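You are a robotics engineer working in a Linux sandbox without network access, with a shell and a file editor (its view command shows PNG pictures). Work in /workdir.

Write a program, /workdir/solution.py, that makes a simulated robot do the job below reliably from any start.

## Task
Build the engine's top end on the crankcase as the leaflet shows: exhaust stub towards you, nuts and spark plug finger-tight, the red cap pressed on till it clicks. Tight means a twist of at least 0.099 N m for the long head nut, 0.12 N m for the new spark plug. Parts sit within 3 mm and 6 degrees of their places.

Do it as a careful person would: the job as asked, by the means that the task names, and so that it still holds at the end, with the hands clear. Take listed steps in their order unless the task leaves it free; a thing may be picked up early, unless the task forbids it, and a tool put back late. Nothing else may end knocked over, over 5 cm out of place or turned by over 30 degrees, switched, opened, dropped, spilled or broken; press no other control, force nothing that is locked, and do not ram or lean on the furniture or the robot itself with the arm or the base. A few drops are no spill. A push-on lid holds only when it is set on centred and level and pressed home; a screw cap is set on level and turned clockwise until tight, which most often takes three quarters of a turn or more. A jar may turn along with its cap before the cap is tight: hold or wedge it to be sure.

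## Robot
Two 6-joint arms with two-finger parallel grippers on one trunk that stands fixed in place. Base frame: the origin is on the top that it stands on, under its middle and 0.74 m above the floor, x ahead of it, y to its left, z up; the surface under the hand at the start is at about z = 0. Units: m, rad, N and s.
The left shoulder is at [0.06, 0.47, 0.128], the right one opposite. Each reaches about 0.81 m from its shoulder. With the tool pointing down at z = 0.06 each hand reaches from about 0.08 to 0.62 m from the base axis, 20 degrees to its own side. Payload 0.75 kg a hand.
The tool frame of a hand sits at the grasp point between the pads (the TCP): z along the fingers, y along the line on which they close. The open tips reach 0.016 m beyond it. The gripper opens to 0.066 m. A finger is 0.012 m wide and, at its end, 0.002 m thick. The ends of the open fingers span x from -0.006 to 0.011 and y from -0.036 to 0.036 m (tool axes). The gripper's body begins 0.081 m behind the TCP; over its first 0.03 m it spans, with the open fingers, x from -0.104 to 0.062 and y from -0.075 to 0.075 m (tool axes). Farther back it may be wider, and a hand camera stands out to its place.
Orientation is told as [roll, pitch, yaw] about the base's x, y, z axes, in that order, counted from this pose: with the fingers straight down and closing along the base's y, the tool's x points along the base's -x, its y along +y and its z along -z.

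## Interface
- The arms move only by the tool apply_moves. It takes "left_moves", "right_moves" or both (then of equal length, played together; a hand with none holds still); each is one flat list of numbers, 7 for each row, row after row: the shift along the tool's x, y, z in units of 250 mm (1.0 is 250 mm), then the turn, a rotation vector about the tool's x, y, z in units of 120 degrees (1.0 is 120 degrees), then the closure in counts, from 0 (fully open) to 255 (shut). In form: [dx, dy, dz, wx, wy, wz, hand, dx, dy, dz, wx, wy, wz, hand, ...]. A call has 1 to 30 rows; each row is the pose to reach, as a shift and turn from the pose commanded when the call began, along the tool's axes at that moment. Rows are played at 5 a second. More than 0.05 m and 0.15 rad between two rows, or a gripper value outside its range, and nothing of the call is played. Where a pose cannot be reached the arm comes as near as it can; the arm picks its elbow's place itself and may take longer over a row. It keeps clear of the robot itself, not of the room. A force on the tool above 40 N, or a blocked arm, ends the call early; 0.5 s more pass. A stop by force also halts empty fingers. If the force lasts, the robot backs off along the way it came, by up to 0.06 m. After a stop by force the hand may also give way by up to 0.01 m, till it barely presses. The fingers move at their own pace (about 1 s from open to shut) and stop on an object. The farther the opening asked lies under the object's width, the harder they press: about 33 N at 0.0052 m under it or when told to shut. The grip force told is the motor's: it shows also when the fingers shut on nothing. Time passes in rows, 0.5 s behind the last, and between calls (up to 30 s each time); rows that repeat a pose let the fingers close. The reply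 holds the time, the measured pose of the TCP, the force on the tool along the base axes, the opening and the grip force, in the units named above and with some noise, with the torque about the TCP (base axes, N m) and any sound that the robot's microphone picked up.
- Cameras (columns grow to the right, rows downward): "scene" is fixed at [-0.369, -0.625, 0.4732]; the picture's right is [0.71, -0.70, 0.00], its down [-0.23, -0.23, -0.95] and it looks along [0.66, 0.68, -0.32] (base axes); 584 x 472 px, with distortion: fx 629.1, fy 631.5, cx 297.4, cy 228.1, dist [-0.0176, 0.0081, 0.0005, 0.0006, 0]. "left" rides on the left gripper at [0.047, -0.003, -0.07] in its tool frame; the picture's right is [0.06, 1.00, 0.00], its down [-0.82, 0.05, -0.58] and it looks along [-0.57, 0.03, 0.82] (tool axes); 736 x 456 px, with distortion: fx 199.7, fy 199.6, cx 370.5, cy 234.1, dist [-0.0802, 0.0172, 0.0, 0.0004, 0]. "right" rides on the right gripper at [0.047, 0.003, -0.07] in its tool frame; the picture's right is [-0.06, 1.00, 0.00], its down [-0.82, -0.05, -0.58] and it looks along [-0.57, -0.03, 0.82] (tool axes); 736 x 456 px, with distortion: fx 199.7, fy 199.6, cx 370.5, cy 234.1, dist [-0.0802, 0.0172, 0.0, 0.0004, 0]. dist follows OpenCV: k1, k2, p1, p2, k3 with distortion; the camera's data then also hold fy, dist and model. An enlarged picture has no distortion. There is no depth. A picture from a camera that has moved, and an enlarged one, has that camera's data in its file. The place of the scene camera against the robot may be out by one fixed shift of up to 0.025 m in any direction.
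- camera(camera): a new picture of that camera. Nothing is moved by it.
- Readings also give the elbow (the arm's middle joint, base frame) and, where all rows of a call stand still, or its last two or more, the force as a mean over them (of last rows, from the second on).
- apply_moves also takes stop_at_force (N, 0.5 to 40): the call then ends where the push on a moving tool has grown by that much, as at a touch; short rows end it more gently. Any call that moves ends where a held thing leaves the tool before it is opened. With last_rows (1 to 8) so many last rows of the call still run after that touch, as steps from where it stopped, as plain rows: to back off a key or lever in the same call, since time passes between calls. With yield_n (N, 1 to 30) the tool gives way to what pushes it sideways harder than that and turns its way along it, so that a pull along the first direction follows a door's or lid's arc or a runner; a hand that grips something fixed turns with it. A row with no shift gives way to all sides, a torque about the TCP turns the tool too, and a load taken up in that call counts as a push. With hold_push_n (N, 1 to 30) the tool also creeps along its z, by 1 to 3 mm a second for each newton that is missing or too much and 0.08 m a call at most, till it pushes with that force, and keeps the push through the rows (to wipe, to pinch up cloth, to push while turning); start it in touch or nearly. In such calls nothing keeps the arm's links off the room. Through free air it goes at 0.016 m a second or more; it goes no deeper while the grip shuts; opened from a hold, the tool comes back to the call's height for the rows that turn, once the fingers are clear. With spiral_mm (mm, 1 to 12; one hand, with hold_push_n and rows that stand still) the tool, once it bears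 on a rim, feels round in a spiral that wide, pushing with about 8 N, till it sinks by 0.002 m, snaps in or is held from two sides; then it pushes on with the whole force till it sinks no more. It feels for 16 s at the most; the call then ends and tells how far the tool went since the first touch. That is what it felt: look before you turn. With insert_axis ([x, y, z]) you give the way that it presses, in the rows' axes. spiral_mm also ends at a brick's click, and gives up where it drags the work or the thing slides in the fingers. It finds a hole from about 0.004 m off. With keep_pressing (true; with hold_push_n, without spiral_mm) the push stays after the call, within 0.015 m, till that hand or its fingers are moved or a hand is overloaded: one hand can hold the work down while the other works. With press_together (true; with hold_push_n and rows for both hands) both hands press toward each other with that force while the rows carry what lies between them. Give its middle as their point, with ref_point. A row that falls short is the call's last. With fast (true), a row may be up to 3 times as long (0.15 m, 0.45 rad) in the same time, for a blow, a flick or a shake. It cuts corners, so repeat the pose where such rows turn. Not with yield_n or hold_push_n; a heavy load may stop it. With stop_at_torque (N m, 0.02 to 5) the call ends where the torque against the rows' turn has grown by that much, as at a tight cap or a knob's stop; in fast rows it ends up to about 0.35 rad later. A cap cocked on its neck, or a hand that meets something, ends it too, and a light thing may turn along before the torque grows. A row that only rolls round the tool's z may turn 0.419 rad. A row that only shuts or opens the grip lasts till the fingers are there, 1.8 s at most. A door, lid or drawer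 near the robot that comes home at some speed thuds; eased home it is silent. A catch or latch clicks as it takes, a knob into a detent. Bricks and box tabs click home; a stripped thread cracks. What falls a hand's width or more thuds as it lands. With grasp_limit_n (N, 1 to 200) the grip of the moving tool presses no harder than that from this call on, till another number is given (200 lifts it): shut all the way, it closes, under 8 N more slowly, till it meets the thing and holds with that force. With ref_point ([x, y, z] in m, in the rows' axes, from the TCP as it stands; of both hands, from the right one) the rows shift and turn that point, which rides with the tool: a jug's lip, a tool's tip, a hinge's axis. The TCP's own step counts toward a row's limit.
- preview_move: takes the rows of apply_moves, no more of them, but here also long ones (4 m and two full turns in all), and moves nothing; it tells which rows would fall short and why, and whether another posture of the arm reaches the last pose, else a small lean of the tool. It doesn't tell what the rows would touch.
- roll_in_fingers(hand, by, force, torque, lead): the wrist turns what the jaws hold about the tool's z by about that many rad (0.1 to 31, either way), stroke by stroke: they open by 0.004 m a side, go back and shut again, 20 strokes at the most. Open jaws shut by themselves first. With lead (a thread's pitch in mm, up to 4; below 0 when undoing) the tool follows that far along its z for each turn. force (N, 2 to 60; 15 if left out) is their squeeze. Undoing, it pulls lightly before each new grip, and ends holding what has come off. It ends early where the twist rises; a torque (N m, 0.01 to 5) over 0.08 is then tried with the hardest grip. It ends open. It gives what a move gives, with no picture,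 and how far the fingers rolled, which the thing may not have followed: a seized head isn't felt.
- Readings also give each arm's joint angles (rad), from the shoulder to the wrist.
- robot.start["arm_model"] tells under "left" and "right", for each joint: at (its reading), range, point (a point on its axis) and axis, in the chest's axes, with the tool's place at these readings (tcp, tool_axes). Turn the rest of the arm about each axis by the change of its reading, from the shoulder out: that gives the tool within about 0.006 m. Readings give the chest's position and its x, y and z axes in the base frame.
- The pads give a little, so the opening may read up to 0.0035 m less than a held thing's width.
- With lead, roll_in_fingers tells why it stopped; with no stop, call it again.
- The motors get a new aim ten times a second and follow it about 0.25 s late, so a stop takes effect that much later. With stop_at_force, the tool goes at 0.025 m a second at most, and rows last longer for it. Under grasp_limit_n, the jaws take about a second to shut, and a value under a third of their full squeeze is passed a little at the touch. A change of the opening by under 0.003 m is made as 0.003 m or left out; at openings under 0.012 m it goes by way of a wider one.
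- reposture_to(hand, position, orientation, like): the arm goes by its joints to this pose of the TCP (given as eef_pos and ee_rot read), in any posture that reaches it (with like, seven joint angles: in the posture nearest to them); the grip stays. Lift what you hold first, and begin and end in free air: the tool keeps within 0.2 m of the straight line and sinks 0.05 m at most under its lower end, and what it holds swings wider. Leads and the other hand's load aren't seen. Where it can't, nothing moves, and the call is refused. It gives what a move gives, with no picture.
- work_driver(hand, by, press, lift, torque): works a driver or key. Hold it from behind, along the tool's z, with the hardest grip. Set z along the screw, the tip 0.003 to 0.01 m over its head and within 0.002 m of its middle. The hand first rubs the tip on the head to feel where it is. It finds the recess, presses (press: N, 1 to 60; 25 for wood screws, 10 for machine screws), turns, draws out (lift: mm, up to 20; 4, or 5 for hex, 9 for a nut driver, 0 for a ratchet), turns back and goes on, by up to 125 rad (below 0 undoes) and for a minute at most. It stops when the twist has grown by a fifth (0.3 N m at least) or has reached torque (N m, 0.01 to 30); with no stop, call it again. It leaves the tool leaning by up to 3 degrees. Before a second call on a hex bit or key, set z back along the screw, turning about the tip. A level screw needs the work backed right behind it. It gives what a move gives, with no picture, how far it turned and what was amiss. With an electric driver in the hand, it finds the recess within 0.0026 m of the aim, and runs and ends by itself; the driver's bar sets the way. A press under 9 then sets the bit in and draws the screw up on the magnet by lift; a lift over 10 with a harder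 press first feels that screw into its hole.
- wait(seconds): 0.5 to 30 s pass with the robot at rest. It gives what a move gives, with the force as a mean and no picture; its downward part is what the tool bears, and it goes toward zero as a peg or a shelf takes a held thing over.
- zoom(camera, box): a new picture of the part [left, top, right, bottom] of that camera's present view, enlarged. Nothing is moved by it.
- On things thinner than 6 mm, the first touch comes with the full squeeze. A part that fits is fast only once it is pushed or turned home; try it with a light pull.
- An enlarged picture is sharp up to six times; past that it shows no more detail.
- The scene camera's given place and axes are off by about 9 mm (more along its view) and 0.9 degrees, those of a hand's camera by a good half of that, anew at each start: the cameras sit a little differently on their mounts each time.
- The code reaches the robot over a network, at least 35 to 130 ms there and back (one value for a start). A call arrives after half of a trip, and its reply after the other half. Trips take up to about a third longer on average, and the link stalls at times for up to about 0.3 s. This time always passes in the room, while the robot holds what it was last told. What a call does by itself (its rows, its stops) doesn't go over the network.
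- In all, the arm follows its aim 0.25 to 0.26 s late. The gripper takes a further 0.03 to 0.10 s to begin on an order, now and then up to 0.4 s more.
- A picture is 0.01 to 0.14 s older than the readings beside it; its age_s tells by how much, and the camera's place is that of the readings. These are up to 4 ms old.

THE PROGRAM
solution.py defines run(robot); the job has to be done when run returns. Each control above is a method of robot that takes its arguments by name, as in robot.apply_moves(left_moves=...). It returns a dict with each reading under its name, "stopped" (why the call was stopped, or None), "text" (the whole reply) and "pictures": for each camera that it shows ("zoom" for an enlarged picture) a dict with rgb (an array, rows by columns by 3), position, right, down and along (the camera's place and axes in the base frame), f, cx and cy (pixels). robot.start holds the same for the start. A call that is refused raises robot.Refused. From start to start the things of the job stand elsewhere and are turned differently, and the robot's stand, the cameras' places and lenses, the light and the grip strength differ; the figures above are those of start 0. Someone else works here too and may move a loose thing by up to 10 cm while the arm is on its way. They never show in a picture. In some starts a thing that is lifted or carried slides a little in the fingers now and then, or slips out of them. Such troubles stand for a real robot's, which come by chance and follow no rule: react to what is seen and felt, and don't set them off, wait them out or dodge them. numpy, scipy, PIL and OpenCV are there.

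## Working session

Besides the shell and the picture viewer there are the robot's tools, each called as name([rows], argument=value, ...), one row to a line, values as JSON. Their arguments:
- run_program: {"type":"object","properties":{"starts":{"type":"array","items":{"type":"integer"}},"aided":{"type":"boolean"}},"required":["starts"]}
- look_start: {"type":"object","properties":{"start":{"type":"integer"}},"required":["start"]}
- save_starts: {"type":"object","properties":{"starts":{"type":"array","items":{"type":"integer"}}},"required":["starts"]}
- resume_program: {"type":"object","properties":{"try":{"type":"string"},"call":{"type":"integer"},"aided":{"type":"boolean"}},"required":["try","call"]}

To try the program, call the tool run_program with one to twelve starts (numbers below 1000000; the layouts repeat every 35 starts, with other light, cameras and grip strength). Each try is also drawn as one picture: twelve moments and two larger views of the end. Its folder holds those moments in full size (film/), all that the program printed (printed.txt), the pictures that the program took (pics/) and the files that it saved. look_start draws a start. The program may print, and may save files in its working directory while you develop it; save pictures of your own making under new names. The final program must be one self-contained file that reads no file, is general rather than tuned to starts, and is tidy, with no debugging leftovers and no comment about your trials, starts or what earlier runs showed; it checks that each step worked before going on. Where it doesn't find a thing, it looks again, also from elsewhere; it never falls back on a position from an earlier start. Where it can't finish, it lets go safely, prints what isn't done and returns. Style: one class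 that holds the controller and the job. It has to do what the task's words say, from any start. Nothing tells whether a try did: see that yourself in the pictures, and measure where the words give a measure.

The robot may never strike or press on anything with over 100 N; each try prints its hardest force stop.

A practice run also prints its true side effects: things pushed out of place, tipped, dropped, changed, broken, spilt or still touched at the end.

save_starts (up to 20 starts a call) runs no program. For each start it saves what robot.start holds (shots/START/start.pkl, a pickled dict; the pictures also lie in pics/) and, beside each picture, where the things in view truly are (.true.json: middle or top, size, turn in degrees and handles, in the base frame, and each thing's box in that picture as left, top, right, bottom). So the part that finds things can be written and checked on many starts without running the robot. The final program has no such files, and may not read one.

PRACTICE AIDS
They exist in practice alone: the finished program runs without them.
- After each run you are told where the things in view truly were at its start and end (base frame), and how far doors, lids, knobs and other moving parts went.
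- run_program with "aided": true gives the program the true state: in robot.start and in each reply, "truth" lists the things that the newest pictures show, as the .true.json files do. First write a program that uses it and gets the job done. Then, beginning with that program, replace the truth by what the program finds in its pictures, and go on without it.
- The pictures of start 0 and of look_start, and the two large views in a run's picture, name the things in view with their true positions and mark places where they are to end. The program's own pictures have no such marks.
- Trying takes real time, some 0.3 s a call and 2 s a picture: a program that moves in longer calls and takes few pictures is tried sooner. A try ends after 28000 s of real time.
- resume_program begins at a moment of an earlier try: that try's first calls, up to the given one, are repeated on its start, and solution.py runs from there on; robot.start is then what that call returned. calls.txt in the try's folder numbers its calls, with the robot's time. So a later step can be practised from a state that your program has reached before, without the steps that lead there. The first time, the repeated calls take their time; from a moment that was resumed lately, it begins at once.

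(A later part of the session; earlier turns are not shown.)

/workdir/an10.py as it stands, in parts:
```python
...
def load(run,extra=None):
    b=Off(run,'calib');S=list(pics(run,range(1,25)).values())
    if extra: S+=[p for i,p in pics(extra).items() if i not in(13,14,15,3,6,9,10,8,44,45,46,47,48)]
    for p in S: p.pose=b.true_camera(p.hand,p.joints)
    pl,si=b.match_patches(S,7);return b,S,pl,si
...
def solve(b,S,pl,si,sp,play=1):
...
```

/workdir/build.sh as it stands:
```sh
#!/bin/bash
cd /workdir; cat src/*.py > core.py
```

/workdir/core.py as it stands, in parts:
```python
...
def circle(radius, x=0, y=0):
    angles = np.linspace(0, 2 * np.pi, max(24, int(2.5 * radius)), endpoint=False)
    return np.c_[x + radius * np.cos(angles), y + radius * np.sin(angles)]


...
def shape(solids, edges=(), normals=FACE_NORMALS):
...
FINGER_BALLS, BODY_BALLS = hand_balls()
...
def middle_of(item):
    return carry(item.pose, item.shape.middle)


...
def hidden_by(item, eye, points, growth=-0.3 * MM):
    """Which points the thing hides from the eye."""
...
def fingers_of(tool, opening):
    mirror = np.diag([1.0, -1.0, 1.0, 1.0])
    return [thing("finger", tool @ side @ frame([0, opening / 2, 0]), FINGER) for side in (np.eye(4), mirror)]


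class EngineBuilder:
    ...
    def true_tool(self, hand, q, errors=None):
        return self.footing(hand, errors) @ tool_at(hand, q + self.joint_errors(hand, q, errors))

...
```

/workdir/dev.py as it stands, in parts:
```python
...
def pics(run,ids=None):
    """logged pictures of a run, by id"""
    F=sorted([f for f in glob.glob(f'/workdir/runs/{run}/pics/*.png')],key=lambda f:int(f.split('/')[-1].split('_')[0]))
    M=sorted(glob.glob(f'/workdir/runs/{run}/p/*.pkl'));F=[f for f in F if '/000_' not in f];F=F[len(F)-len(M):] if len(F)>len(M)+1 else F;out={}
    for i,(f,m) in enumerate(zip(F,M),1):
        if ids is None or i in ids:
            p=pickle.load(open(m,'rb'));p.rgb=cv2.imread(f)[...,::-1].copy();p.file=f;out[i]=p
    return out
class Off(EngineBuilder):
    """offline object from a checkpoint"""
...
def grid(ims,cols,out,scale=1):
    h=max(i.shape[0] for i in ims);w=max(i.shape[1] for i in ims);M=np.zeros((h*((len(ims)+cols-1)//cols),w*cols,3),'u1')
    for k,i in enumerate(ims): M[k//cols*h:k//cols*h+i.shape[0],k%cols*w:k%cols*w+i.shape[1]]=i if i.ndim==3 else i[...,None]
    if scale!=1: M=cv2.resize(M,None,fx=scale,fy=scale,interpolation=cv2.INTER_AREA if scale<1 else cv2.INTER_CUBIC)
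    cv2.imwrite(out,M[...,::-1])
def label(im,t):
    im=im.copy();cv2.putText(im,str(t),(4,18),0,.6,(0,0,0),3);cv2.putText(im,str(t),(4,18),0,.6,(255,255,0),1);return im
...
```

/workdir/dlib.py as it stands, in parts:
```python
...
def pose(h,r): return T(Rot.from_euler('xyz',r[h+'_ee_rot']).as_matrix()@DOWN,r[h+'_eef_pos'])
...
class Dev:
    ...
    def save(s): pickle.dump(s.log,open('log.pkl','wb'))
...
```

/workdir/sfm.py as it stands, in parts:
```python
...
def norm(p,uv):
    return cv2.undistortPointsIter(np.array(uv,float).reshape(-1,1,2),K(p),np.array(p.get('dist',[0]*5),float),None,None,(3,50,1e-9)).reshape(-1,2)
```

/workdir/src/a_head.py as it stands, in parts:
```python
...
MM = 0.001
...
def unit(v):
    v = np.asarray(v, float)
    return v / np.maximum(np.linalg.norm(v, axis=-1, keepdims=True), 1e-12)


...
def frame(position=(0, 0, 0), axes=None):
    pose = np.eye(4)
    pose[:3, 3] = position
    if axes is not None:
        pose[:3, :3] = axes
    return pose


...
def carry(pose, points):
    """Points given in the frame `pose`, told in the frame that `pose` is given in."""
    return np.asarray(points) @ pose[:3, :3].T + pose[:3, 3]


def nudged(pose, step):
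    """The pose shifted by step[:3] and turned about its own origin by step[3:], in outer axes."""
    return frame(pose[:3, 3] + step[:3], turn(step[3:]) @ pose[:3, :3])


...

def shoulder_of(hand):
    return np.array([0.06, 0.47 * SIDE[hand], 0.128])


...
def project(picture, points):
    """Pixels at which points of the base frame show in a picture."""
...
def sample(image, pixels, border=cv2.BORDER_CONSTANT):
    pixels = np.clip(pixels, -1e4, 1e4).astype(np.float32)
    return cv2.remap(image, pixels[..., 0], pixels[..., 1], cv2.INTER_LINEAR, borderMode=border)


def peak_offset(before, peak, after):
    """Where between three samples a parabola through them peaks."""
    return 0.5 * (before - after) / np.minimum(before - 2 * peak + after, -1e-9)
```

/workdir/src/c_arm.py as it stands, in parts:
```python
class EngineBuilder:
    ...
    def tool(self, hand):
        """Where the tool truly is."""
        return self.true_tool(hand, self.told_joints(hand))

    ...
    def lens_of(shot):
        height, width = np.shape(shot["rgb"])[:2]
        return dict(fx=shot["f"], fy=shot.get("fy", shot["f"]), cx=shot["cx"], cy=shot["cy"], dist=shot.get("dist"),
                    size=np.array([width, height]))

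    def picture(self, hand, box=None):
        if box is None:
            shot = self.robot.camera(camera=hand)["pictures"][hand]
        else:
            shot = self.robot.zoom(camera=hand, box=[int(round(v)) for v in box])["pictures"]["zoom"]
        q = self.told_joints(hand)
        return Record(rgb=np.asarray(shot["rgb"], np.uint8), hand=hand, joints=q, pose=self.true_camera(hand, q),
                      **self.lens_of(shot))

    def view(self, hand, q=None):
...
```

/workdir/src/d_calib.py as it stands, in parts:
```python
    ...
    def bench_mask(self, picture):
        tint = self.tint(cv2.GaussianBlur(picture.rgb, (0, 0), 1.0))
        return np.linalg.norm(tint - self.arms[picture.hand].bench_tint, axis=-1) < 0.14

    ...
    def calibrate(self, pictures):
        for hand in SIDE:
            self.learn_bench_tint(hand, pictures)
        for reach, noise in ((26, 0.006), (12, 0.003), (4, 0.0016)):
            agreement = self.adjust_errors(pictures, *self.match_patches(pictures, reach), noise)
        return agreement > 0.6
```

run_program(starts=[0,1,2,3,4,5,6,7,8,9,10,11])

```text
start 0: the program ran to its end; ended at 92 s after 64 calls; force stops 0; side effects: none; picture: runs/008_start0/film.png
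truly, at the start (base frame, m): grey base gasket middle [0.278, 0.267, 0.016], turned -87.0 degrees; copper head gasket middle [0.417, 0.292, 0.016], turned -96.0 degrees; black cylinder barrel middle [0.407, 0.161, 0.035], turned -60.0 degrees; finned cylinder head middle [0.221, 0.113, 0.015], turned 30.0 degrees; hollow dowel middle [0.28, -0.286, 0.016], turned -11.0 degrees; thick washer middle [0.308, -0.162, 0.021], turned -90.0 degrees; hollow dowel middle [0.507, -0.248, 0.007], turned -25.0 degrees; thick washer middle [0.308, -0.206, 0.021], turned -90.0 degrees; hollow dowel middle [0.149, -0.197, 0.007], turned 147.0 degrees; thick washer middle [0.308, -0.25, 0.021], turned -90.0 degrees; thick washer middle [0.308, -0.294, 0.021], turned -90.0 degrees; long head nut middle [0.196, -0.006, 0.007], turned 144.0 degrees; long head nut middle [0.416, -0.022, 0.007], turned -150.0 degrees; long head nut middle [0.418, -0.271, 0.016], turned -54.0 degrees; long head nut middle [0.494, -0.027, 0.007], turned 122.0 degrees; new spark plug middle [0.171, -0.117, 0.01], turned 60.0 degrees
truly, at the end (base frame, m): grey base gasket middle [0.278, 0.267, 0.016], turned -87.0 degrees; copper head gasket middle [0.417, 0.292, 0.016], turned -96.0 degrees; black cylinder barrel middle [0.407, 0.161, 0.035], turned -60.0 degrees; finned cylinder head middle [0.221, 0.113, 0.015], turned 30.0 degrees; hollow dowel middle [0.28, -0.286, 0.016], turned -11.0 degrees; thick washer middle [0.308, -0.162, 0.021], turned -90.0 degrees; hollow dowel middle [0.507, -0.248, 0.007], turned -25.0 degrees; thick washer middle [0.308, -0.206, 0.021], turned -90.0 degrees; hollow dowel middle [0.149, -0.197, 0.007], turned 147.0 degrees; thick washer middle [0.308, -0.25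, 0.021], turned -90.0 degrees; hollow dowel middle [0.365, 0.035, 0.007], turned -58.0 degrees; thick washer middle [0.308, -0.294, 0.021], turned -90.0 degrees; long head nut middle [0.196, -0.006, 0.007], turned 144.0 degrees; long head nut middle [0.416, -0.022, 0.007], turned -150.0 degrees; long head nut middle [0.494, -0.027, 0.007], turned 122.0 degrees; new spark plug middle [0.171, -0.117, 0.01], turned 60.0 degrees

start 1: the program ran to its end; ended at 89 s after 64 calls; force stops 0; side effects: none; picture: runs/008_start1/film.png
truly, at the start (base frame, m): grey base gasket middle [0.207, 0.34, 0.016], turned -94.0 degrees; copper head gasket middle [0.391, 0.396, 0.016], turned -121.0 degrees; black cylinder barrel middle [0.374, 0.252, 0.035], turned -179.0 degrees; finned cylinder head middle [0.106, 0.041, 0.015], turned -88.0 degrees; hollow dowel middle [0.173, 0.039, 0.007], turned 158.0 degrees; thick washer middle [0.305, -0.052, 0.021], turned -87.0 degrees; hollow dowel middle [0.411, 0.043, 0.007], turned 113.0 degrees; thick washer middle [0.308, -0.096, 0.021], turned -87.0 degrees; hollow dowel middle [0.416, 0.072, 0.007], turned -134.0 degrees; thick washer middle [0.31, -0.14, 0.021], turned -87.0 degrees; hollow dowel middle [0.216, 0.119, 0.007], turned -67.0 degrees; thick washer middle [0.313, -0.184, 0.021], turned -87.0 degrees; long head nut middle [0.225, -0.278, 0.007], turned -103.0 degrees; long head nut middle [0.305, -0.247, 0.007], turned -85.0 degrees; long head nut middle [0.246, -0.105, 0.016], turned 106.0 degrees; long head nut middle [0.571, -0.106, 0.007], turned -101.0 degrees
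truly, at the end (base frame, m): grey base gasket middle [0.207, 0.34, 0.016], turned -94.0 degrees; copper head gasket middle [0.391, 0.396, 0.016], turned -121.0 degrees; black cylinder barrel middle [0.374, 0.252, 0.035], turned -179.0 degrees; finned cylinder head middle [0.106, 0.041, 0.015], turned -88.0 degrees; hollow dowel middle [0.173, 0.039, 0.007], turned 158.0 degrees; thick washer middle [0.305, -0.052, 0.021], turned -87.0 degrees; hollow dowel middle [0.411, 0.043, 0.007], turned 113.0 degrees; thick washer middle [0.308, -0.096, 0.021], turned -87.0 degrees; hollow dowel middle [0.416, 0.072, 0.007], turned -134.0 degrees; thick washer middle [0.31, -0.14, 0.021], turned -87.0 degrees; hollow dowel middle [0.216, 0.119, 0.007], turned -67.0 degrees; thick washer middle [0.313, -0.184, 0.021], turned -87.0 degrees; long head nut middle [0.225, -0.278, 0.007], turned -103.0 degrees; long head nut middle [0.305, -0.247, 0.007], turned -85.0 degrees; long head nut middle [0.246, -0.105, 0.016], turned 106.0 degrees; long head nut middle [0.571, -0.106, 0.007], turned -101.0 degrees

start 2: the program ran to its end; ended at 94 s after 64 calls; force stops 0; side effects: none; picture: runs/008_start2/film.png
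truly, at the start (base frame, m): grey base gasket middle [0.242, 0.283, 0.016], turned -103.0 degrees; copper head gasket middle [0.431, 0.3, 0.016], turned -122.0 degrees; black cylinder barrel middle [0.405, 0.15, 0.035], turned -91.0 degrees; finned cylinder head middle [0.184, 0.169, 0.015], turned 81.0 degrees; hollow dowel middle [0.209, 0.036, 0.007], turned 163.0 degrees; thick washer middle [0.333, -0.17, 0.021], turned -80.0 degrees; hollow dowel middle [0.45, -0.243, 0.016], turned 91.0 degrees; thick washer middle [0.341, -0.213, 0.021], turned -80.0 degrees; thick washer middle [0.349, -0.256, 0.021], turned -80.0 degrees; hollow dowel middle [0.364, 0.076, 0.007], turned 157.0 degrees; thick washer middle [0.357, -0.3, 0.021], turned -80.0 degrees; long head nut middle [0.141, -0.055, 0.007], turned 96.0 degrees; long head nut middle [0.148, 0.023, 0.007], turned -53.0 degrees; long head nut middle [0.406, 0.019, 0.007], turned -21.0 degrees; long head nut middle [0.186, -0.143, 0.007], turned 96.0 degrees; new spark plug middle [0.385, -0.287, 0.019], turned -20.0 degrees
truly, at the end (base frame, m): grey base gasket middle [0.242, 0.283, 0.016], turned -103.0 degrees; copper head gasket middle [0.431, 0.3, 0.016], turned -122.0 degrees; black cylinder barrel middle [0.405, 0.15, 0.035], turned -91.0 degrees; finned cylinder head middle [0.184, 0.169, 0.015], turned 81.0 degrees; hollow dowel middle [0.209, 0.036, 0.007], turned 163.0 degrees; thick washer middle [0.333, -0.17, 0.021], turned -80.0 degrees; hollow dowel middle [0.45, -0.243, 0.016], turned 91.0 degrees; thick washer middle [0.341, -0.213, 0.021], turned -80.0 degrees; hollow dowel middle [0.454, -0.202, 0.016], turned 147.0 degrees; thick washer middle [0.349, -0.256, 0.021], turned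 -80.0 degrees; hollow dowel middle [0.364, 0.076, 0.007], turned 157.0 degrees; thick washer middle [0.357, -0.3, 0.021], turned -80.0 degrees; long head nut middle [0.141, -0.055, 0.007], turned 96.0 degrees; long head nut middle [0.148, 0.023, 0.007], turned -53.0 degrees; long head nut middle [0.406, 0.019, 0.007], turned -21.0 degrees; long head nut middle [0.186, -0.143, 0.007], turned 96.0 degrees

start 3: the program ran to its end; ended at 89 s after 64 calls; force stops 0; side effects: none; picture: runs/008_start3/film.png
truly, at the start (base frame, m): grey base gasket middle [0.221, 0.3, 0.016], turned -88.0 degrees; copper head gasket middle [0.391, 0.375, 0.016], turned -72.0 degrees; black cylinder barrel middle [0.168, 0.183, 0.035], turned -107.0 degrees; finned cylinder head middle [0.155, -0.024, 0.015], turned 94.0 degrees; hollow dowel middle [0.167, -0.112, 0.007], turned -35.0 degrees; thick washer middle [0.308, -0.112, 0.021], turned -90.0 degrees; hollow dowel middle [0.24, 0.069, 0.015], turned -32.0 degrees; thick washer middle [0.308, -0.156, 0.021], turned -90.0 degrees; hollow dowel middle [0.452, -0.001, 0.007], turned 144.0 degrees; thick washer middle [0.308, -0.2, 0.021], turned -90.0 degrees; hollow dowel middle [0.329, -0.068, 0.007], turned 108.0 degrees; thick washer middle [0.308, -0.244, 0.021], turned -90.0 degrees; long head nut middle [0.451, 0.208, 0.007], turned 25.0 degrees; long head nut middle [0.432, 0.042, 0.007], turned 147.0 degrees; long head nut middle [0.18, -0.235, 0.007], turned -162.0 degrees; long head nut middle [0.55, -0.154, 0.007], turned -172.0 degrees
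truly, at the end (base frame, m): grey base gasket middle [0.221, 0.3, 0.016], turned -88.0 degrees; copper head gasket middle [0.391, 0.375, 0.016], turned -72.0 degrees; black cylinder barrel middle [0.168, 0.183, 0.035], turned -107.0 degrees; finned cylinder head middle [0.155, -0.024, 0.015], turned 94.0 degrees; hollow dowel middle [0.167, -0.112, 0.007], turned -35.0 degrees; thick washer middle [0.308, -0.112, 0.021], turned -90.0 degrees; hollow dowel middle [0.24, 0.069, 0.015], turned -32.0 degrees; thick washer middle [0.308, -0.156, 0.021], turned -90.0 degrees; hollow dowel middle [0.452, -0.001, 0.007], turned 144.0 degrees; thick washer middle [0.308, -0.2, 0.021], turned -90.0 degrees; hollow dowel middle [0.329, -0.068, 0.007], turned 108.0 degrees; thick washer middle [0.308, -0.244, 0.021], turned -90.0 degrees; long head nut middle [0.451, 0.208, 0.007], turned 25.0 degrees; long head nut middle [0.432, 0.042, 0.007], turned 147.0 degrees; long head nut middle [0.18, -0.235, 0.007], turned -162.0 degrees; long head nut middle [0.55, -0.154, 0.007], turned -172.0 degrees

start 4: the program ran to its end; ended at 93 s after 64 calls; force stops 0; side effects: none; picture: runs/008_start4/film.png
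truly, at the start (base frame, m): grey base gasket middle [0.289, 0.362, 0.016], turned -89.0 degrees; copper head gasket middle [0.491, 0.389, 0.016], turned -74.0 degrees; black cylinder barrel middle [0.409, 0.26, 0.035], turned -82.0 degrees; finned cylinder head middle [0.25, 0.259, 0.015], turned -91.0 degrees; hollow dowel middle [0.241, -0.268, 0.007], turned -139.0 degrees; thick washer middle [0.251, -0.054, 0.021], turned -89.0 degrees; thick washer middle [0.251, -0.098, 0.021], turned -89.0 degrees; hollow dowel middle [0.408, -0.014, 0.007], turned -172.0 degrees; thick washer middle [0.252, -0.142, 0.021], turned -89.0 degrees; thick washer middle [0.253, -0.186, 0.021], turned -89.0 degrees; long head nut middle [0.119, 0.036, 0.007], turned -25.0 degrees; long head nut middle [0.435, 0.13, 0.007], turned 53.0 degrees; long head nut middle [0.35, -0.247, 0.007], turned -35.0 degrees; long head nut middle [0.184, 0.064, 0.007], turned 147.0 degrees; new spark plug middle [0.473, 0.056, 0.01], turned -26.0 degrees; red plug cap middle [0.331, 0.163, 0.013], turned 122.0 degrees
truly, at the end (base frame, m): grey base gasket middle [0.289, 0.362, 0.016], turned -89.0 degrees; copper head gasket middle [0.491, 0.389, 0.016], turned -74.0 degrees; black cylinder barrel middle [0.409, 0.26, 0.035], turned -82.0 degrees; finned cylinder head middle [0.25, 0.259, 0.015], turned -91.0 degrees; hollow dowel middle [0.241, -0.268, 0.007], turned -139.0 degrees; thick washer middle [0.251, -0.054, 0.021], turned -89.0 degrees; hollow dowel middle [0.536, -0.212, 0.007], turned -124.0 degrees; thick washer middle [0.251, -0.098, 0.021], turned -89.0 degrees; hollow dowel middle [0.408, -0.014, 0.007], turned -172.0 degrees; thick washer middle [0.252, -0.142,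 0.021], turned -89.0 degrees; hollow dowel middle [0.441, -0.102, 0.007], turned -12.0 degrees; thick washer middle [0.253, -0.186, 0.021], turned -89.0 degrees; long head nut middle [0.119, 0.036, 0.007], turned -25.0 degrees; long head nut middle [0.435, 0.13, 0.007], turned 53.0 degrees; long head nut middle [0.35, -0.247, 0.007], turned -35.0 degrees; long head nut middle [0.184, 0.064, 0.007], turned 147.0 degrees

start 5: the program ran to its end; ended at 92 s after 64 calls; force stops 0; side effects: none; picture: runs/008_start5/film.png
truly, at the start (base frame, m): grey base gasket middle [0.182, 0.284, 0.016], turned -107.0 degrees; copper head gasket middle [0.421, 0.228, 0.016], turned -111.0 degrees; black cylinder barrel middle [0.401, 0.103, 0.035], turned -105.0 degrees; finned cylinder head middle [0.187, 0.123, 0.015], turned -40.0 degrees; hollow dowel middle [0.16, -0.117, 0.007], turned 100.0 degrees; thick washer middle [0.308, -0.162, 0.021], turned -90.0 degrees; hollow dowel middle [0.367, -0.105, 0.007], turned 53.0 degrees; thick washer middle [0.308, -0.206, 0.021], turned -90.0 degrees; hollow dowel middle [0.17, -0.362, 0.007], turned -39.0 degrees; thick washer middle [0.308, -0.25, 0.021], turned -90.0 degrees; hollow dowel middle [0.129, -0.036, 0.007], turned 0.0 degrees; thick washer middle [0.308, -0.294, 0.021], turned -90.0 degrees; long head nut middle [0.238, -0.277, 0.016], turned -179.0 degrees; long head nut middle [0.279, 0.129, 0.007], turned 102.0 degrees; long head nut middle [0.327, -0.384, 0.007], turned 30.0 degrees; long head nut middle [0.539, -0.242, 0.007], turned 87.0 degrees
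truly, at the end (base frame, m): grey base gasket middle [0.182, 0.284, 0.016], turned -107.0 degrees; copper head gasket middle [0.421, 0.228, 0.016], turned -111.0 degrees; black cylinder barrel middle [0.401, 0.103, 0.035], turned -105.0 degrees; finned cylinder head middle [0.187, 0.123, 0.015], turned -40.0 degrees; hollow dowel middle [0.16, -0.117, 0.007], turned 100.0 degrees; thick washer middle [0.308, -0.162, 0.021], turned -90.0 degrees; hollow dowel middle [0.367, -0.105, 0.007], turned 53.0 degrees; thick washer middle [0.308, -0.206, 0.021], turned -90.0 degrees; hollow dowel middle [0.17, -0.362, 0.007], turned -39.0 degrees; thick washer middle [0.308, -0.25, 0.021], turned -90.0 degrees; hollow dowel middle [0.129, -0.036, 0.007], turned 0.0 degrees; thick washer middle [0.308, -0.294, 0.021], turned -90.0 degrees; long head nut middle [0.238, -0.277, 0.016], turned -179.0 degrees; long head nut middle [0.279, 0.129, 0.007], turned 102.0 degrees; long head nut middle [0.327, -0.384, 0.007], turned 30.0 degrees; long head nut middle [0.539, -0.242, 0.007], turned 87.0 degrees

start 6: the program ran to its end; ended at 94 s after 64 calls; force stops 0; side effects: none; picture: runs/008_start6/film.png
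truly, at the start (base frame, m): grey base gasket middle [0.249, 0.279, 0.016], turned -110.0 degrees; copper head gasket middle [0.369, 0.336, 0.016], turned -94.0 degrees; black cylinder barrel middle [0.32, 0.135, 0.035], turned 65.0 degrees; finned cylinder head middle [0.125, -0.058, 0.015], turned -12.0 degrees; hollow dowel middle [0.256, -0.22, 0.016], turned 52.0 degrees; thick washer middle [0.324, -0.153, 0.021], turned -92.0 degrees; hollow dowel middle [0.465, -0.02, 0.007], turned -103.0 degrees; thick washer middle [0.322, -0.197, 0.021], turned -92.0 degrees; hollow dowel middle [0.211, -0.01, 0.007], turned 176.0 degrees; thick washer middle [0.321, -0.241, 0.021], turned -92.0 degrees; hollow dowel middle [0.183, -0.299, 0.007], turned 23.0 degrees; thick washer middle [0.319, -0.285, 0.021], turned -92.0 degrees; long head nut middle [0.574, -0.226, 0.007], turned -169.0 degrees; long head nut middle [0.172, -0.159, 0.007], turned -9.0 degrees; long head nut middle [0.448, 0.024, 0.007], turned 51.0 degrees; long head nut middle [0.361, 0.043, 0.007], turned 20.0 degrees
truly, at the end (base frame, m): grey base gasket middle [0.249, 0.279, 0.016], turned -110.0 degrees; copper head gasket middle [0.369, 0.336, 0.016], turned -94.0 degrees; black cylinder barrel middle [0.32, 0.135, 0.035], turned 65.0 degrees; finned cylinder head middle [0.125, -0.058, 0.015], turned -12.0 degrees; hollow dowel middle [0.256, -0.22, 0.016], turned 52.0 degrees; thick washer middle [0.324, -0.153, 0.021], turned -92.0 degrees; hollow dowel middle [0.465, -0.02, 0.007], turned -103.0 degrees; thick washer middle [0.322, -0.197, 0.021], turned -92.0 degrees; hollow dowel middle [0.211, -0.01, 0.007], turned 176.0 degrees; thick washer middle [0.321, -0.241, 0.021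], turned -92.0 degrees; hollow dowel middle [0.183, -0.299, 0.007], turned 23.0 degrees; thick washer middle [0.319, -0.285, 0.021], turned -92.0 degrees; long head nut middle [0.574, -0.226, 0.007], turned -169.0 degrees; long head nut middle [0.172, -0.159, 0.007], turned -9.0 degrees; long head nut middle [0.448, 0.024, 0.007], turned 51.0 degrees; long head nut middle [0.361, 0.043, 0.007], turned 20.0 degrees

start 7: the program ran to its end; ended at 90 s after 64 calls; force stops 0; side effects: none; picture: runs/008_start7/film.png
truly, at the start (base frame, m): grey base gasket middle [0.269, 0.378, 0.016], turned -72.0 degrees; copper head gasket middle [0.383, 0.326, 0.016], turned -109.0 degrees; black cylinder barrel middle [0.333, 0.194, 0.035], turned -19.0 degrees; finned cylinder head middle [0.085, 0.183, 0.015], turned -136.0 degrees; hollow dowel middle [0.143, 0.044, 0.007], turned -40.0 degrees; thick washer middle [0.258, -0.112, 0.021], turned -90.0 degrees; hollow dowel middle [0.421, -0.111, 0.007], turned 91.0 degrees; thick washer middle [0.258, -0.156, 0.021], turned -90.0 degrees; hollow dowel middle [0.399, -0.035, 0.007], turned 27.0 degrees; thick washer middle [0.258, -0.2, 0.021], turned -90.0 degrees; hollow dowel middle [0.448, -0.166, 0.007], turned 97.0 degrees; thick washer middle [0.258, -0.244, 0.021], turned -90.0 degrees; long head nut middle [0.318, -0.274, 0.007], turned -77.0 degrees; long head nut middle [0.143, -0.007, 0.007], turned -158.0 degrees; long head nut middle [0.185, 0.133, 0.007], turned -168.0 degrees; long head nut middle [0.319, -0.332, 0.007], turned 61.0 degrees
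truly, at the end (base frame, m): grey base gasket middle [0.269, 0.378, 0.016], turned -72.0 degrees; copper head gasket middle [0.383, 0.326, 0.016], turned -109.0 degrees; black cylinder barrel middle [0.333, 0.194, 0.035], turned -19.0 degrees; finned cylinder head middle [0.085, 0.183, 0.015], turned -136.0 degrees; hollow dowel middle [0.143, 0.044, 0.007], turned -40.0 degrees; thick washer middle [0.258, -0.112, 0.021], turned -90.0 degrees; hollow dowel middle [0.421, -0.111, 0.007], turned 91.0 degrees; thick washer middle [0.258, -0.156, 0.021], turned -90.0 degrees; hollow dowel middle [0.399, -0.035, 0.007], turned 27.0 degrees; thick washer middle [0.258, -0.2, 0.021], turned -90.0 degrees; hollow dowel middle [0.448, -0.166, 0.007], turned 97.0 degrees; thick washer middle [0.258, -0.244, 0.021], turned -90.0 degrees; long head nut middle [0.318, -0.274, 0.007], turned -77.0 degrees; long head nut middle [0.143, -0.007, 0.007], turned -158.0 degrees; long head nut middle [0.185, 0.133, 0.007], turned -168.0 degrees; long head nut middle [0.319, -0.332, 0.007], turned 61.0 degrees

start 8: the program ran to its end; ended at 90 s after 64 calls; force stops 0; side effects: none; picture: runs/008_start8/film.png
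truly, at the start (base frame, m): grey base gasket middle [0.146, 0.329, 0.016], turned -105.0 degrees; copper head gasket middle [0.366, 0.357, 0.016], turned -73.0 degrees; black cylinder barrel middle [0.331, 0.209, 0.035], turned -7.0 degrees; finned cylinder head middle [0.053, 0.193, 0.015], turned 77.0 degrees; hollow dowel middle [0.414, -0.154, 0.007], turned -172.0 degrees; thick washer middle [0.258, -0.112, 0.021], turned -90.0 degrees; hollow dowel middle [0.448, -0.191, 0.007], turned 126.0 degrees; thick washer middle [0.258, -0.156, 0.021], turned -90.0 degrees; hollow dowel middle [0.511, -0.178, 0.007], turned -116.0 degrees; thick washer middle [0.258, -0.2, 0.021], turned -90.0 degrees; hollow dowel middle [0.143, -0.236, 0.007], turned -151.0 degrees; thick washer middle [0.258, -0.244, 0.021], turned -90.0 degrees; long head nut middle [0.343, 0.036, 0.007], turned -97.0 degrees; long head nut middle [0.31, -0.31, 0.007], turned 65.0 degrees; long head nut middle [0.4, -0.24, 0.011], turned 0.0 degrees; long head nut middle [0.396, -0.029, 0.007], turned -115.0 degrees
truly, at the end (base frame, m): grey base gasket middle [0.146, 0.329, 0.016], turned -105.0 degrees; copper head gasket middle [0.366, 0.357, 0.016], turned -73.0 degrees; black cylinder barrel middle [0.331, 0.209, 0.035], turned -7.0 degrees; finned cylinder head middle [0.053, 0.193, 0.015], turned 77.0 degrees; hollow dowel middle [0.414, -0.154, 0.007], turned -172.0 degrees; thick washer middle [0.258, -0.112, 0.021], turned -90.0 degrees; hollow dowel middle [0.448, -0.191, 0.007], turned 126.0 degrees; thick washer middle [0.258, -0.156, 0.021], turned -90.0 degrees; hollow dowel middle [0.511, -0.178, 0.007], turned -116.0 degrees; thick washer middle [0.258, -0.2, 0.021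], turned -90.0 degrees; hollow dowel middle [0.143, -0.236, 0.007], turned -151.0 degrees; thick washer middle [0.258, -0.244, 0.021], turned -90.0 degrees; long head nut middle [0.343, 0.036, 0.007], turned -97.0 degrees; long head nut middle [0.31, -0.31, 0.007], turned 65.0 degrees; long head nut middle [0.4, -0.24, 0.011], turned 0.0 degrees; long head nut middle [0.396, -0.029, 0.007], turned -115.0 degrees

start 9: the program ran to its end; ended at 88 s after 64 calls; force stops 0; side effects: none; picture: runs/008_start9/film.png
truly, at the start (base frame, m): grey base gasket middle [0.177, 0.316, 0.016], turned -104.0 degrees; copper head gasket middle [0.436, 0.272, 0.016], turned -61.0 degrees; black cylinder barrel middle [0.44, -0.037, 0.035], turned -164.0 degrees; finned cylinder head middle [0.437, 0.116, 0.015], turned 84.0 degrees; hollow dowel middle [0.497, -0.263, 0.007], turned -160.0 degrees; thick washer middle [0.308, -0.162, 0.021], turned -90.0 degrees; hollow dowel middle [0.169, 0.021, 0.007], turned 154.0 degrees; thick washer middle [0.308, -0.206, 0.021], turned -90.0 degrees; thick washer middle [0.308, -0.25, 0.021], turned -90.0 degrees; hollow dowel middle [0.5, -0.317, 0.007], turned 8.0 degrees; thick washer middle [0.308, -0.294, 0.021], turned -90.0 degrees; long head nut middle [0.272, -0.352, 0.007], turned -152.0 degrees; long head nut middle [0.254, 0.138, 0.007], turned 36.0 degrees; long head nut middle [0.225, -0.01, 0.007], turned -163.0 degrees; long head nut middle [0.132, -0.091, 0.007], turned -41.0 degrees; new spark plug middle [0.227, -0.12, 0.01], turned 59.0 degrees
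truly, at the end (base frame, m): grey base gasket middle [0.177, 0.316, 0.016], turned -104.0 degrees; copper head gasket middle [0.436, 0.272, 0.016], turned -61.0 degrees; black cylinder barrel middle [0.44, -0.037, 0.035], turned -164.0 degrees; finned cylinder head middle [0.437, 0.116, 0.015], turned 84.0 degrees; hollow dowel middle [0.497, -0.263, 0.007], turned -160.0 degrees; thick washer middle [0.308, -0.162, 0.021], turned -90.0 degrees; hollow dowel middle [0.169, 0.021, 0.007], turned 154.0 degrees; thick washer middle [0.308, -0.206, 0.021], turned -90.0 degrees; thick washer middle [0.308, -0.25, 0.021], turned -90.0 degrees; hollow dowel middle [0.5, -0.317, 0.007], turned 8.0 degrees; thick washer middle [0.308, -0.294, 0.021], turned -90.0 degrees; long head nut middle [0.272, -0.352, 0.007], turned -152.0 degrees; long head nut middle [0.254, 0.138, 0.007], turned 36.0 degrees; long head nut middle [0.225, -0.01, 0.007], turned -163.0 degrees; long head nut middle [0.132, -0.091, 0.007], turned -41.0 degrees; new spark plug middle [0.227, -0.12, 0.01], turned 59.0 degrees

start 10: the program ran to its end; ended at 90 s after 64 calls; force stops 0; side effects: none; picture: runs/008_start10/film.png
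truly, at the start (base frame, m): grey base gasket middle [0.266, 0.29, 0.016], turned -86.0 degrees; copper head gasket middle [0.411, 0.33, 0.016], turned -75.0 degrees; black cylinder barrel middle [0.418, 0.157, 0.035], turned -75.0 degrees; finned cylinder head middle [0.165, -0.025, 0.015], turned -110.0 degrees; hollow dowel middle [0.19, 0.24, 0.007], turned -39.0 degrees; thick washer middle [0.308, -0.112, 0.021], turned -90.0 degrees; hollow dowel middle [0.395, -0.231, 0.016], turned 89.0 degrees; thick washer middle [0.308, -0.156, 0.021], turned -90.0 degrees; hollow dowel middle [0.447, -0.225, 0.007], turned 26.0 degrees; thick washer middle [0.308, -0.2, 0.021], turned -90.0 degrees; hollow dowel middle [0.063, -0.052, 0.007], turned 163.0 degrees; thick washer middle [0.308, -0.244, 0.021], turned -90.0 degrees; long head nut middle [0.432, -0.098, 0.016], turned 3.0 degrees; long head nut middle [0.422, 0.052, 0.007], turned -121.0 degrees; long head nut middle [0.363, 0.022, 0.007], turned -16.0 degrees; long head nut middle [0.471, -0.032, 0.007], turned -20.0 degrees
truly, at the end (base frame, m): grey base gasket middle [0.266, 0.29, 0.016], turned -86.0 degrees; copper head gasket middle [0.411, 0.33, 0.016], turned -75.0 degrees; black cylinder barrel middle [0.418, 0.157, 0.035], turned -75.0 degrees; finned cylinder head middle [0.165, -0.025, 0.015], turned -110.0 degrees; hollow dowel middle [0.19, 0.24, 0.007], turned -39.0 degrees; thick washer middle [0.308, -0.112, 0.021], turned -90.0 degrees; hollow dowel middle [0.395, -0.231, 0.016], turned 89.0 degrees; thick washer middle [0.308, -0.156, 0.021], turned -90.0 degrees; hollow dowel middle [0.447, -0.225, 0.007], turned 26.0 degrees; thick washer middle [0.308, -0.2, 0.021], turned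 -90.0 degrees; hollow dowel middle [0.063, -0.052, 0.007], turned 163.0 degrees; thick washer middle [0.308, -0.244, 0.021], turned -90.0 degrees; long head nut middle [0.432, -0.098, 0.016], turned 3.0 degrees; long head nut middle [0.422, 0.052, 0.007], turned -121.0 degrees; long head nut middle [0.363, 0.022, 0.007], turned -16.0 degrees; long head nut middle [0.471, -0.032, 0.007], turned -20.0 degrees

start 11: the program ran to its end; ended at 86 s after 64 calls; force stops 0; side effects: none; picture: runs/008_start11/film.png
truly, at the start (base frame, m): grey base gasket middle [0.192, 0.304, 0.016], turned -76.0 degrees; copper head gasket middle [0.363, 0.289, 0.016], turned -84.0 degrees; black cylinder barrel middle [0.411, 0.159, 0.035], turned -173.0 degrees; finned cylinder head middle [0.208, 0.17, 0.015], turned 165.0 degrees; hollow dowel middle [0.28, -0.357, 0.007], turned -135.0 degrees; thick washer middle [0.31, -0.16, 0.021], turned -89.0 degrees; thick washer middle [0.31, -0.204, 0.021], turned -89.0 degrees; thick washer middle [0.311, -0.248, 0.021], turned -89.0 degrees; hollow dowel middle [0.336, 0.077, 0.007], turned -94.0 degrees; thick washer middle [0.312, -0.292, 0.021], turned -89.0 degrees; long head nut middle [0.13, -0.117, 0.007], turned 36.0 degrees; long head nut middle [0.333, 0.121, 0.007], turned -57.0 degrees; long head nut middle [0.316, 0.043, 0.015], turned 61.0 degrees; long head nut middle [0.187, -0.285, 0.007], turned -96.0 degrees; new spark plug middle [0.269, -0.148, 0.019], turned 84.0 degrees; red plug cap middle [0.45, -0.03, 0.01], turned -133.0 degrees
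truly, at the end (base frame, m): grey base gasket middle [0.192, 0.304, 0.016], turned -76.0 degrees; copper head gasket middle [0.363, 0.289, 0.016], turned -84.0 degrees; black cylinder barrel middle [0.411, 0.159, 0.035], turned -173.0 degrees; finned cylinder head middle [0.208, 0.17, 0.015], turned 165.0 degrees; hollow dowel middle [0.28, -0.357, 0.007], turned -135.0 degrees; thick washer middle [0.31, -0.16, 0.021], turned -89.0 degrees; hollow dowel middle [0.112, -0.234, 0.007], turned -161.0 degrees; thick washer middle [0.31, -0.204, 0.021], turned -89.0 degrees; thick washer middle [0.311, -0.248, 0.021], turned -89.0 degrees; thick washer middle [0.312, -0.292, 0.021], turned -89.0 degrees; long head nut middle [0.13, -0.117, 0.007], turned 36.0 degrees; long head nut middle [0.333, 0.121, 0.007], turned -57.0 degrees; long head nut middle [0.316, 0.043, 0.015], turned 61.0 degrees; long head nut middle [0.187, -0.285, 0.007], turned -96.0 degrees; new spark plug middle [0.269, -0.148, 0.019], turned 84.0 degrees; red plug cap middle [0.45, -0.03, 0.01], turned -133.0 degrees
```

```bash
cd /workdir
cat > cal.py <<'E'
from dev import *
import sys
for run in sys.argv[1:]:
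    b=Off(run,'survey');S=list(pics(run,range(1,31)).values());L=[];b.note=lambda *a:L.append(a);ok=b.calibrate(S);del b.note
    print(run,ok,*L[-1][1:],flush=True)
    pickle.dump(b.__dict__,open(f'runs/{run}/state_calib.pkl','wb'));pickle.dump([p.pose for p in S],open(f'runs/{run}/poses.pkl','wb'))
E
cat >> dev.py <<'E'
def surveyed(run):
    b=Off(run,'calib');S=list(pics(run,range(1,31)).values())
    for p,T in zip(S,pickle.load(open(f'/workdir/runs/{run}/poses.pkl','rb'))):
        p.pose=T;p.fingers=fingers_of(b.true_tool(p.hand,p.joints),.066)
    return b,S
E
(python3 cal.py 008_start{0,1,2,3,4,5} > v/c1.txt 2>&1 &  python3 cal.py 008_start{6,7,8,9,10,11} > v/c2.txt 2>&1; wait); cat v/c1.txt v/c2.txt
```

```text
008_start0 True 597 4696 0.00093 0.91 play [0.12 0.16 0.21 1.1  0.94 0.8 ]
008_start1 True 560 3800 0.00123 0.89 play [0.12 0.13 0.19 0.98 0.77 0.79]
008_start2 True 608 4898 0.00088 0.93 play [0.15 0.2  0.17 1.18 0.92 1.05]
008_start3 True 587 4060 0.00119 0.91 play [0.15 0.15 0.24 0.8  0.9  0.84]
008_start4 True 605 4615 0.00114 0.9 play [0.13 0.18 0.23 0.92 0.72 0.84]
008_start5 True 602 4731 0.00094 0.93 play [0.14 0.16 0.17 0.63 0.86 0.82]
008_start6 True 609 4798 0.001 0.92 play [0.17 0.15 0.22 0.86 0.96 0.79]
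008_start7 True 570 4527 0.00084 0.94 play [0.22 0.17 0.24 1.27 1.   0.81]
008_start8 True 541 3672 0.00108 0.9 play [0.11 0.15 0.21 1.06 0.7  0.73]
008_start9 True 605 4492 0.00102 0.91 play [0.12 0.13 0.18 0.76 0.72 0.57]
008_start10 True 614 4898 0.001 0.92 play [0.15 0.15 0.19 0.91 0.94 0.91]
008_start11 True 594 4776 0.00075 0.93 play [0.14 0.14 0.19 1.   0.88 0.78]
```

```bash
cd /workdir; cat > src/e_sight.py <<'E'
    # ---- fitting a thing's edges to pictures ----

    @staticmethod
    def visible_edges(item, picture, others, reach):
        """The edge points that a picture shows of a thing, with their directions along and across."""
        eye, edges = picture.pose[:3, 3], item.shape.edges
        places, along, radius = carry(item.pose, edges[:, :3]), edges[:, 3:6] @ item.pose[:3, :3].T, edges[:, 6:]
        towards = eye - places
        towards -= along * (towards * along).sum(1, keepdims=True)
        share = np.minimum(np.abs(radius) / np.linalg.norm(towards, axis=1, keepdims=True), 1)
        places = places + np.abs(radius) * share * unit(towards) + radius * np.sqrt(1 - share ** 2) * np.cross(along, unit(towards))
        rays = unit(places - eye)
        pixels = project(picture, places)
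        across = np.cross(rays, along)
        shown = ((pixels > 4).all(1) & (pixels < picture.size - 4).all(1) & (rays @ picture.pose[:3, 2] > 0.4)
                 & (np.linalg.norm(across, axis=1) > 0.15))
        blockers = [(item, -0.3 * MM)] + [(finger, 1.0 * MM) for finger in picture.fingers]
        for blocker, growth in blockers + [(other, min(reach / 3, 1.0 * MM)) for other in others]:
            shown[shown] = ~hidden_by(blocker, eye, places[shown] - rays[shown] * max(0, 3 * growth), growth)
        return places[shown], along[shown], unit(across[shown])

    @staticmethod
    def edge_peaks(picture, places, along, across, offsets):
        """How clear an edge lies at each offset across each edge point, and its exact offset."""
        step = offsets[1] - offsets[0]
        pixel = np.median((places - picture.pose[:3, 3]) @ picture.pose[:3, 2]) / picture.fx
        span = max(step, 1.1 * pixel, 0.14 * MM)
        spots = places[:, None] + across[:, None] * offsets[:, None]
        pixels = [project(picture, spots + sign * span * across[:, None] + slide * span * along[:, None])
                  for sign in (1, -1) for slide in (-1.2, 1.2)]
        low = np.clip(np.min(pixels, (0, 1, 2)) - 8, 0, picture.size - 2).astype(int)
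        high = np.clip(np.max(pixels, (0, 1, 2)) + 8, low + 2, picture.size).astype(int)
        patch = np.log(picture.rgb[low[1]:high[1], low[0]:high[0]].astype(np.float32) + 14)
        patch = cv2.GaussianBlur(patch, (0, 0), 0.6 * span / pixel)
        a, b, c, d = (sample(patch, p - low, cv2.BORDER_REPLICATE) for p in pixels)
        change = (a + b - c - d) / 2
        contrast = np.sqrt(change.mean(-1) ** 2 + 5 * change.var(-1))
        before, after = np.roll(contrast, 1, 1), np.roll(contrast, -1, 1)
        peak = (contrast > before) & (contrast >= after)
        peak[:, [0, -1]] = False
        exact = offsets + step * np.clip(peak_offset(before, contrast, after), -0.5, 0.5)
        return peak * contrast ** 2 / (contrast ** 2 + 0.09 ** 2), exact, pixel

    def fit(self, item, pictures, freedom, reach, others=()):
        """Moves a thing, within its freedom, onto the edges in the pictures; tells what share of its own they bear out."""
        start, middle = item.pose, middle_of(item)
        amounts = np.zeros(freedom.shape[1])
        trials = np.random.default_rng(0).uniform(-1, 1, (1500, len(amounts)))
        trials *= np.linspace(0, 1, len(trials))[:, None] ** 0.25
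        support = 0.0
        for reach in (reach, *np.geomspace(reach, 1.2 * MM, 2 + int(np.log2(reach / MM)))):
            offsets = np.linspace(-reach, reach, 33)
            found = []
            for picture in pictures:
                places, along, across = self.visible_edges(item, picture, others, reach)
                if len(places) > 3:
                    strength, exact, pixel = self.edge_peaks(picture, places, along, across, offsets)
                    slopes = np.c_[across, np.cross(places - middle_of(item), across)] @ freedom
                    found.append((strength, exact, slopes, np.full((len(places), 1), max(reach / 8, 0.2 * MM, 0.5 * pixel))))
            if not found:
                return 0.0
            strength, exact, slopes, width = (np.concatenate(part) for part in zip(*found))
            change = np.zeros(len(amounts))
            if reach > 2 * MM:
                table = cv2.GaussianBlur(strength.astype(np.float32), (13, 1), 1.8)
                table = np.pad(table - table.mean(1, keepdims=True), ((0, 0), (1, 1)))[::1 + len(table) // 400]
                steps = trials * np.minimum(2.5, 0.5 * reach / (slopes.std(0) + np.abs(slopes.mean(0)) + 1e-9))
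                columns = np.rint(slopes[::1 + len(slopes) // 400] @ steps.T * 16 / reach).astype(int) + 17
                merit = np.take_along_axis(table, np.clip(columns, 0, 34), 1).mean(0)
                change = steps[np.argmax(merit - 0.0015 * ((amounts + steps) ** 2).sum(1))]
            for _ in range(5):
                miss = exact - (slopes @ change)[:, None]
                likely = strength * np.exp(-0.5 * (miss / width) ** 2)
                weight = likely / (likely.sum(1, keepdims=True) + 0.15) / (3 * width) ** 2
                normal = slopes.T @ (slopes * weight.sum(1, keepdims=True)) + np.eye(len(amounts))
                change = change + np.linalg.solve(normal, slopes.T @ (weight * miss).sum(1) - amounts - change)
            amounts += change
            item.pose = nudged(frame(middle), freedom @ amounts) @ frame(-middle) @ start
            support = likely.max(1).mean()
        return support

E
cat > src/f_chart.py <<'E'
    # ---- finding the things ----

    @staticmethod
    def unblocked(picture, blockers):
        """A mask of the pixels that show neither the fingers nor any of the blockers."""
        mask = np.ones(picture.rgb.shape[:2], np.uint8)
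        clouds = [carry(finger.pose, FINGER_BALLS[:, :3]) for finger in picture.fingers]
        for cloud in clouds + [carry(item.pose, solid) for item in blockers for solid in item.shape.solids]:
            cloud = cloud[unit(cloud - picture.pose[:3, 3]) @ picture.pose[:3, 2] > 0.2]
            if len(cloud) > 2:
                cv2.fillConvexPoly(mask, cv2.convexHull(np.clip(project(picture, cloud), -5e3, 5e3).astype(np.int32)), 0)
        return cv2.erode(mask, np.ones((3, 3), np.uint8))

    def overhead(self, pictures, grid, blockers=()):
        """The bench from above: the logarithm of each cell's colour over the bench's, and how well the cell is seen."""
        total, weights = np.zeros(grid.shape, np.float32), np.full(grid.shape[:2], 1e-6, np.float32)
        for picture in pictures:
            clear = self.unblocked(picture, blockers)
            level = np.log(picture.rgb.astype(np.float32) + 6)
            bench = self.bench_mask(picture) & (clear > 0)
            if bench.sum() < 500:
                continue
            rays = grid - picture.pose[:3, 3].astype(np.float32)
            distance = np.linalg.norm(rays, axis=-1)
            pixels = project(picture, grid)
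            weight = sample(clear, pixels) * (rays @ picture.pose[:3, 2] > 0.4 * distance)
            weight = cv2.erode(weight.astype(np.float32), np.ones((3, 3))) * (rays[..., 2] / distance) ** 12 * (0.3 / distance) ** 2
            total += sample(level - np.median(level[bench][::7], 0), pixels) * weight[..., None]
            weights += weight
        return total / weights[..., None], weights

E
python3 - <<'E'
s=open('/workdir/src/c_arm.py').read()
s=s.replace('''                      **self.lens_of(shot))
''','''                      fingers=fingers_of(self.tool(hand), self.reading[hand + "_opening"]), **self.lens_of(shot))
''')
open('/workdir/src/c_arm.py','w').write(s)
s=open('/workdir/src/a_head.py').read()
s=s.replace('''def shoulder_of''','''def freedom(shifts, turns, axes=np.eye(3)):
    """How far a pose may be off, as columns of steps: millimetres along the axes, degrees about them."""
    return np.kron(np.eye(2), axes) * np.r_[np.array(shifts) * MM, np.radians(turns)]


def shoulder_of''')
open('/workdir/src/a_head.py','w').write(s)
E
sed -i 's/pictures, freedom, reach, others/pictures, play, reach, others/; s/np.zeros(freedom.shape\[1\])/np.zeros(play.shape[1])/; s/across)\] @ freedom/across)] @ play/; s/freedom @ amounts/play @ amounts/; s/within its freedom/within its play/' src/e_sight.py
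./build.sh; cat >> dev.py <<'E'
def overlay(b,p,items,others=(),zoom=1,crop=None):
    im=cv2.resize(p.rgb,None,fx=zoom,fy=zoom,interpolation=cv2.INTER_CUBIC);U=[]
    for it in items:
        uv=(project(p,b.visible_edges(it,p,[o for o in others if o is not it],.001)[0])+.5)*zoom-.5;U.append(uv)
        for u in uv: cv2.circle(im,tuple((u*16).round().astype(int)),18,(255,0,255),-1,cv2.LINE_AA,4)
    U=np.concatenate(U)
    if crop and len(U):
        c=(U.min(0)+U.max(0))/2;h=max(np.ptp(U,axis=0).max()*.65,20);k=crop/2/h
        im=cv2.warpAffine(im,np.array([[k,0,crop/2-k*c[0]],[0,k,crop/2-k*c[1]]]),(crop,crop),flags=cv2.INTER_LINEAR)
    return im
E
cat > an13.py <<'E'
from dev import *
import sys
out=[]
x,y=np.meshgrid(np.arange(.64,-.02,-.001),np.arange(.58,-.46,-.001),indexing='ij');G=np.stack([x,y,0*x+.008],-1).astype('f4')
for s in sys.argv[1:]:
    b,S=surveyed('008_start'+s);t=time.process_time();L,W=b.overhead(S,G);print(time.process_time()-t)
    out.append(label((np.exp(L)*[60,95,80]).clip(0,255).astype('u1'),s));np.save(f'v/mos{s}.npy',L.astype('f2'))
grid(out,3,'v/a.png',.62)
E
python3 an13.py 0 1 2 3 4 5 6 7 8 9 10 11 | tail -1
```

```text
3.9988355379999945
```

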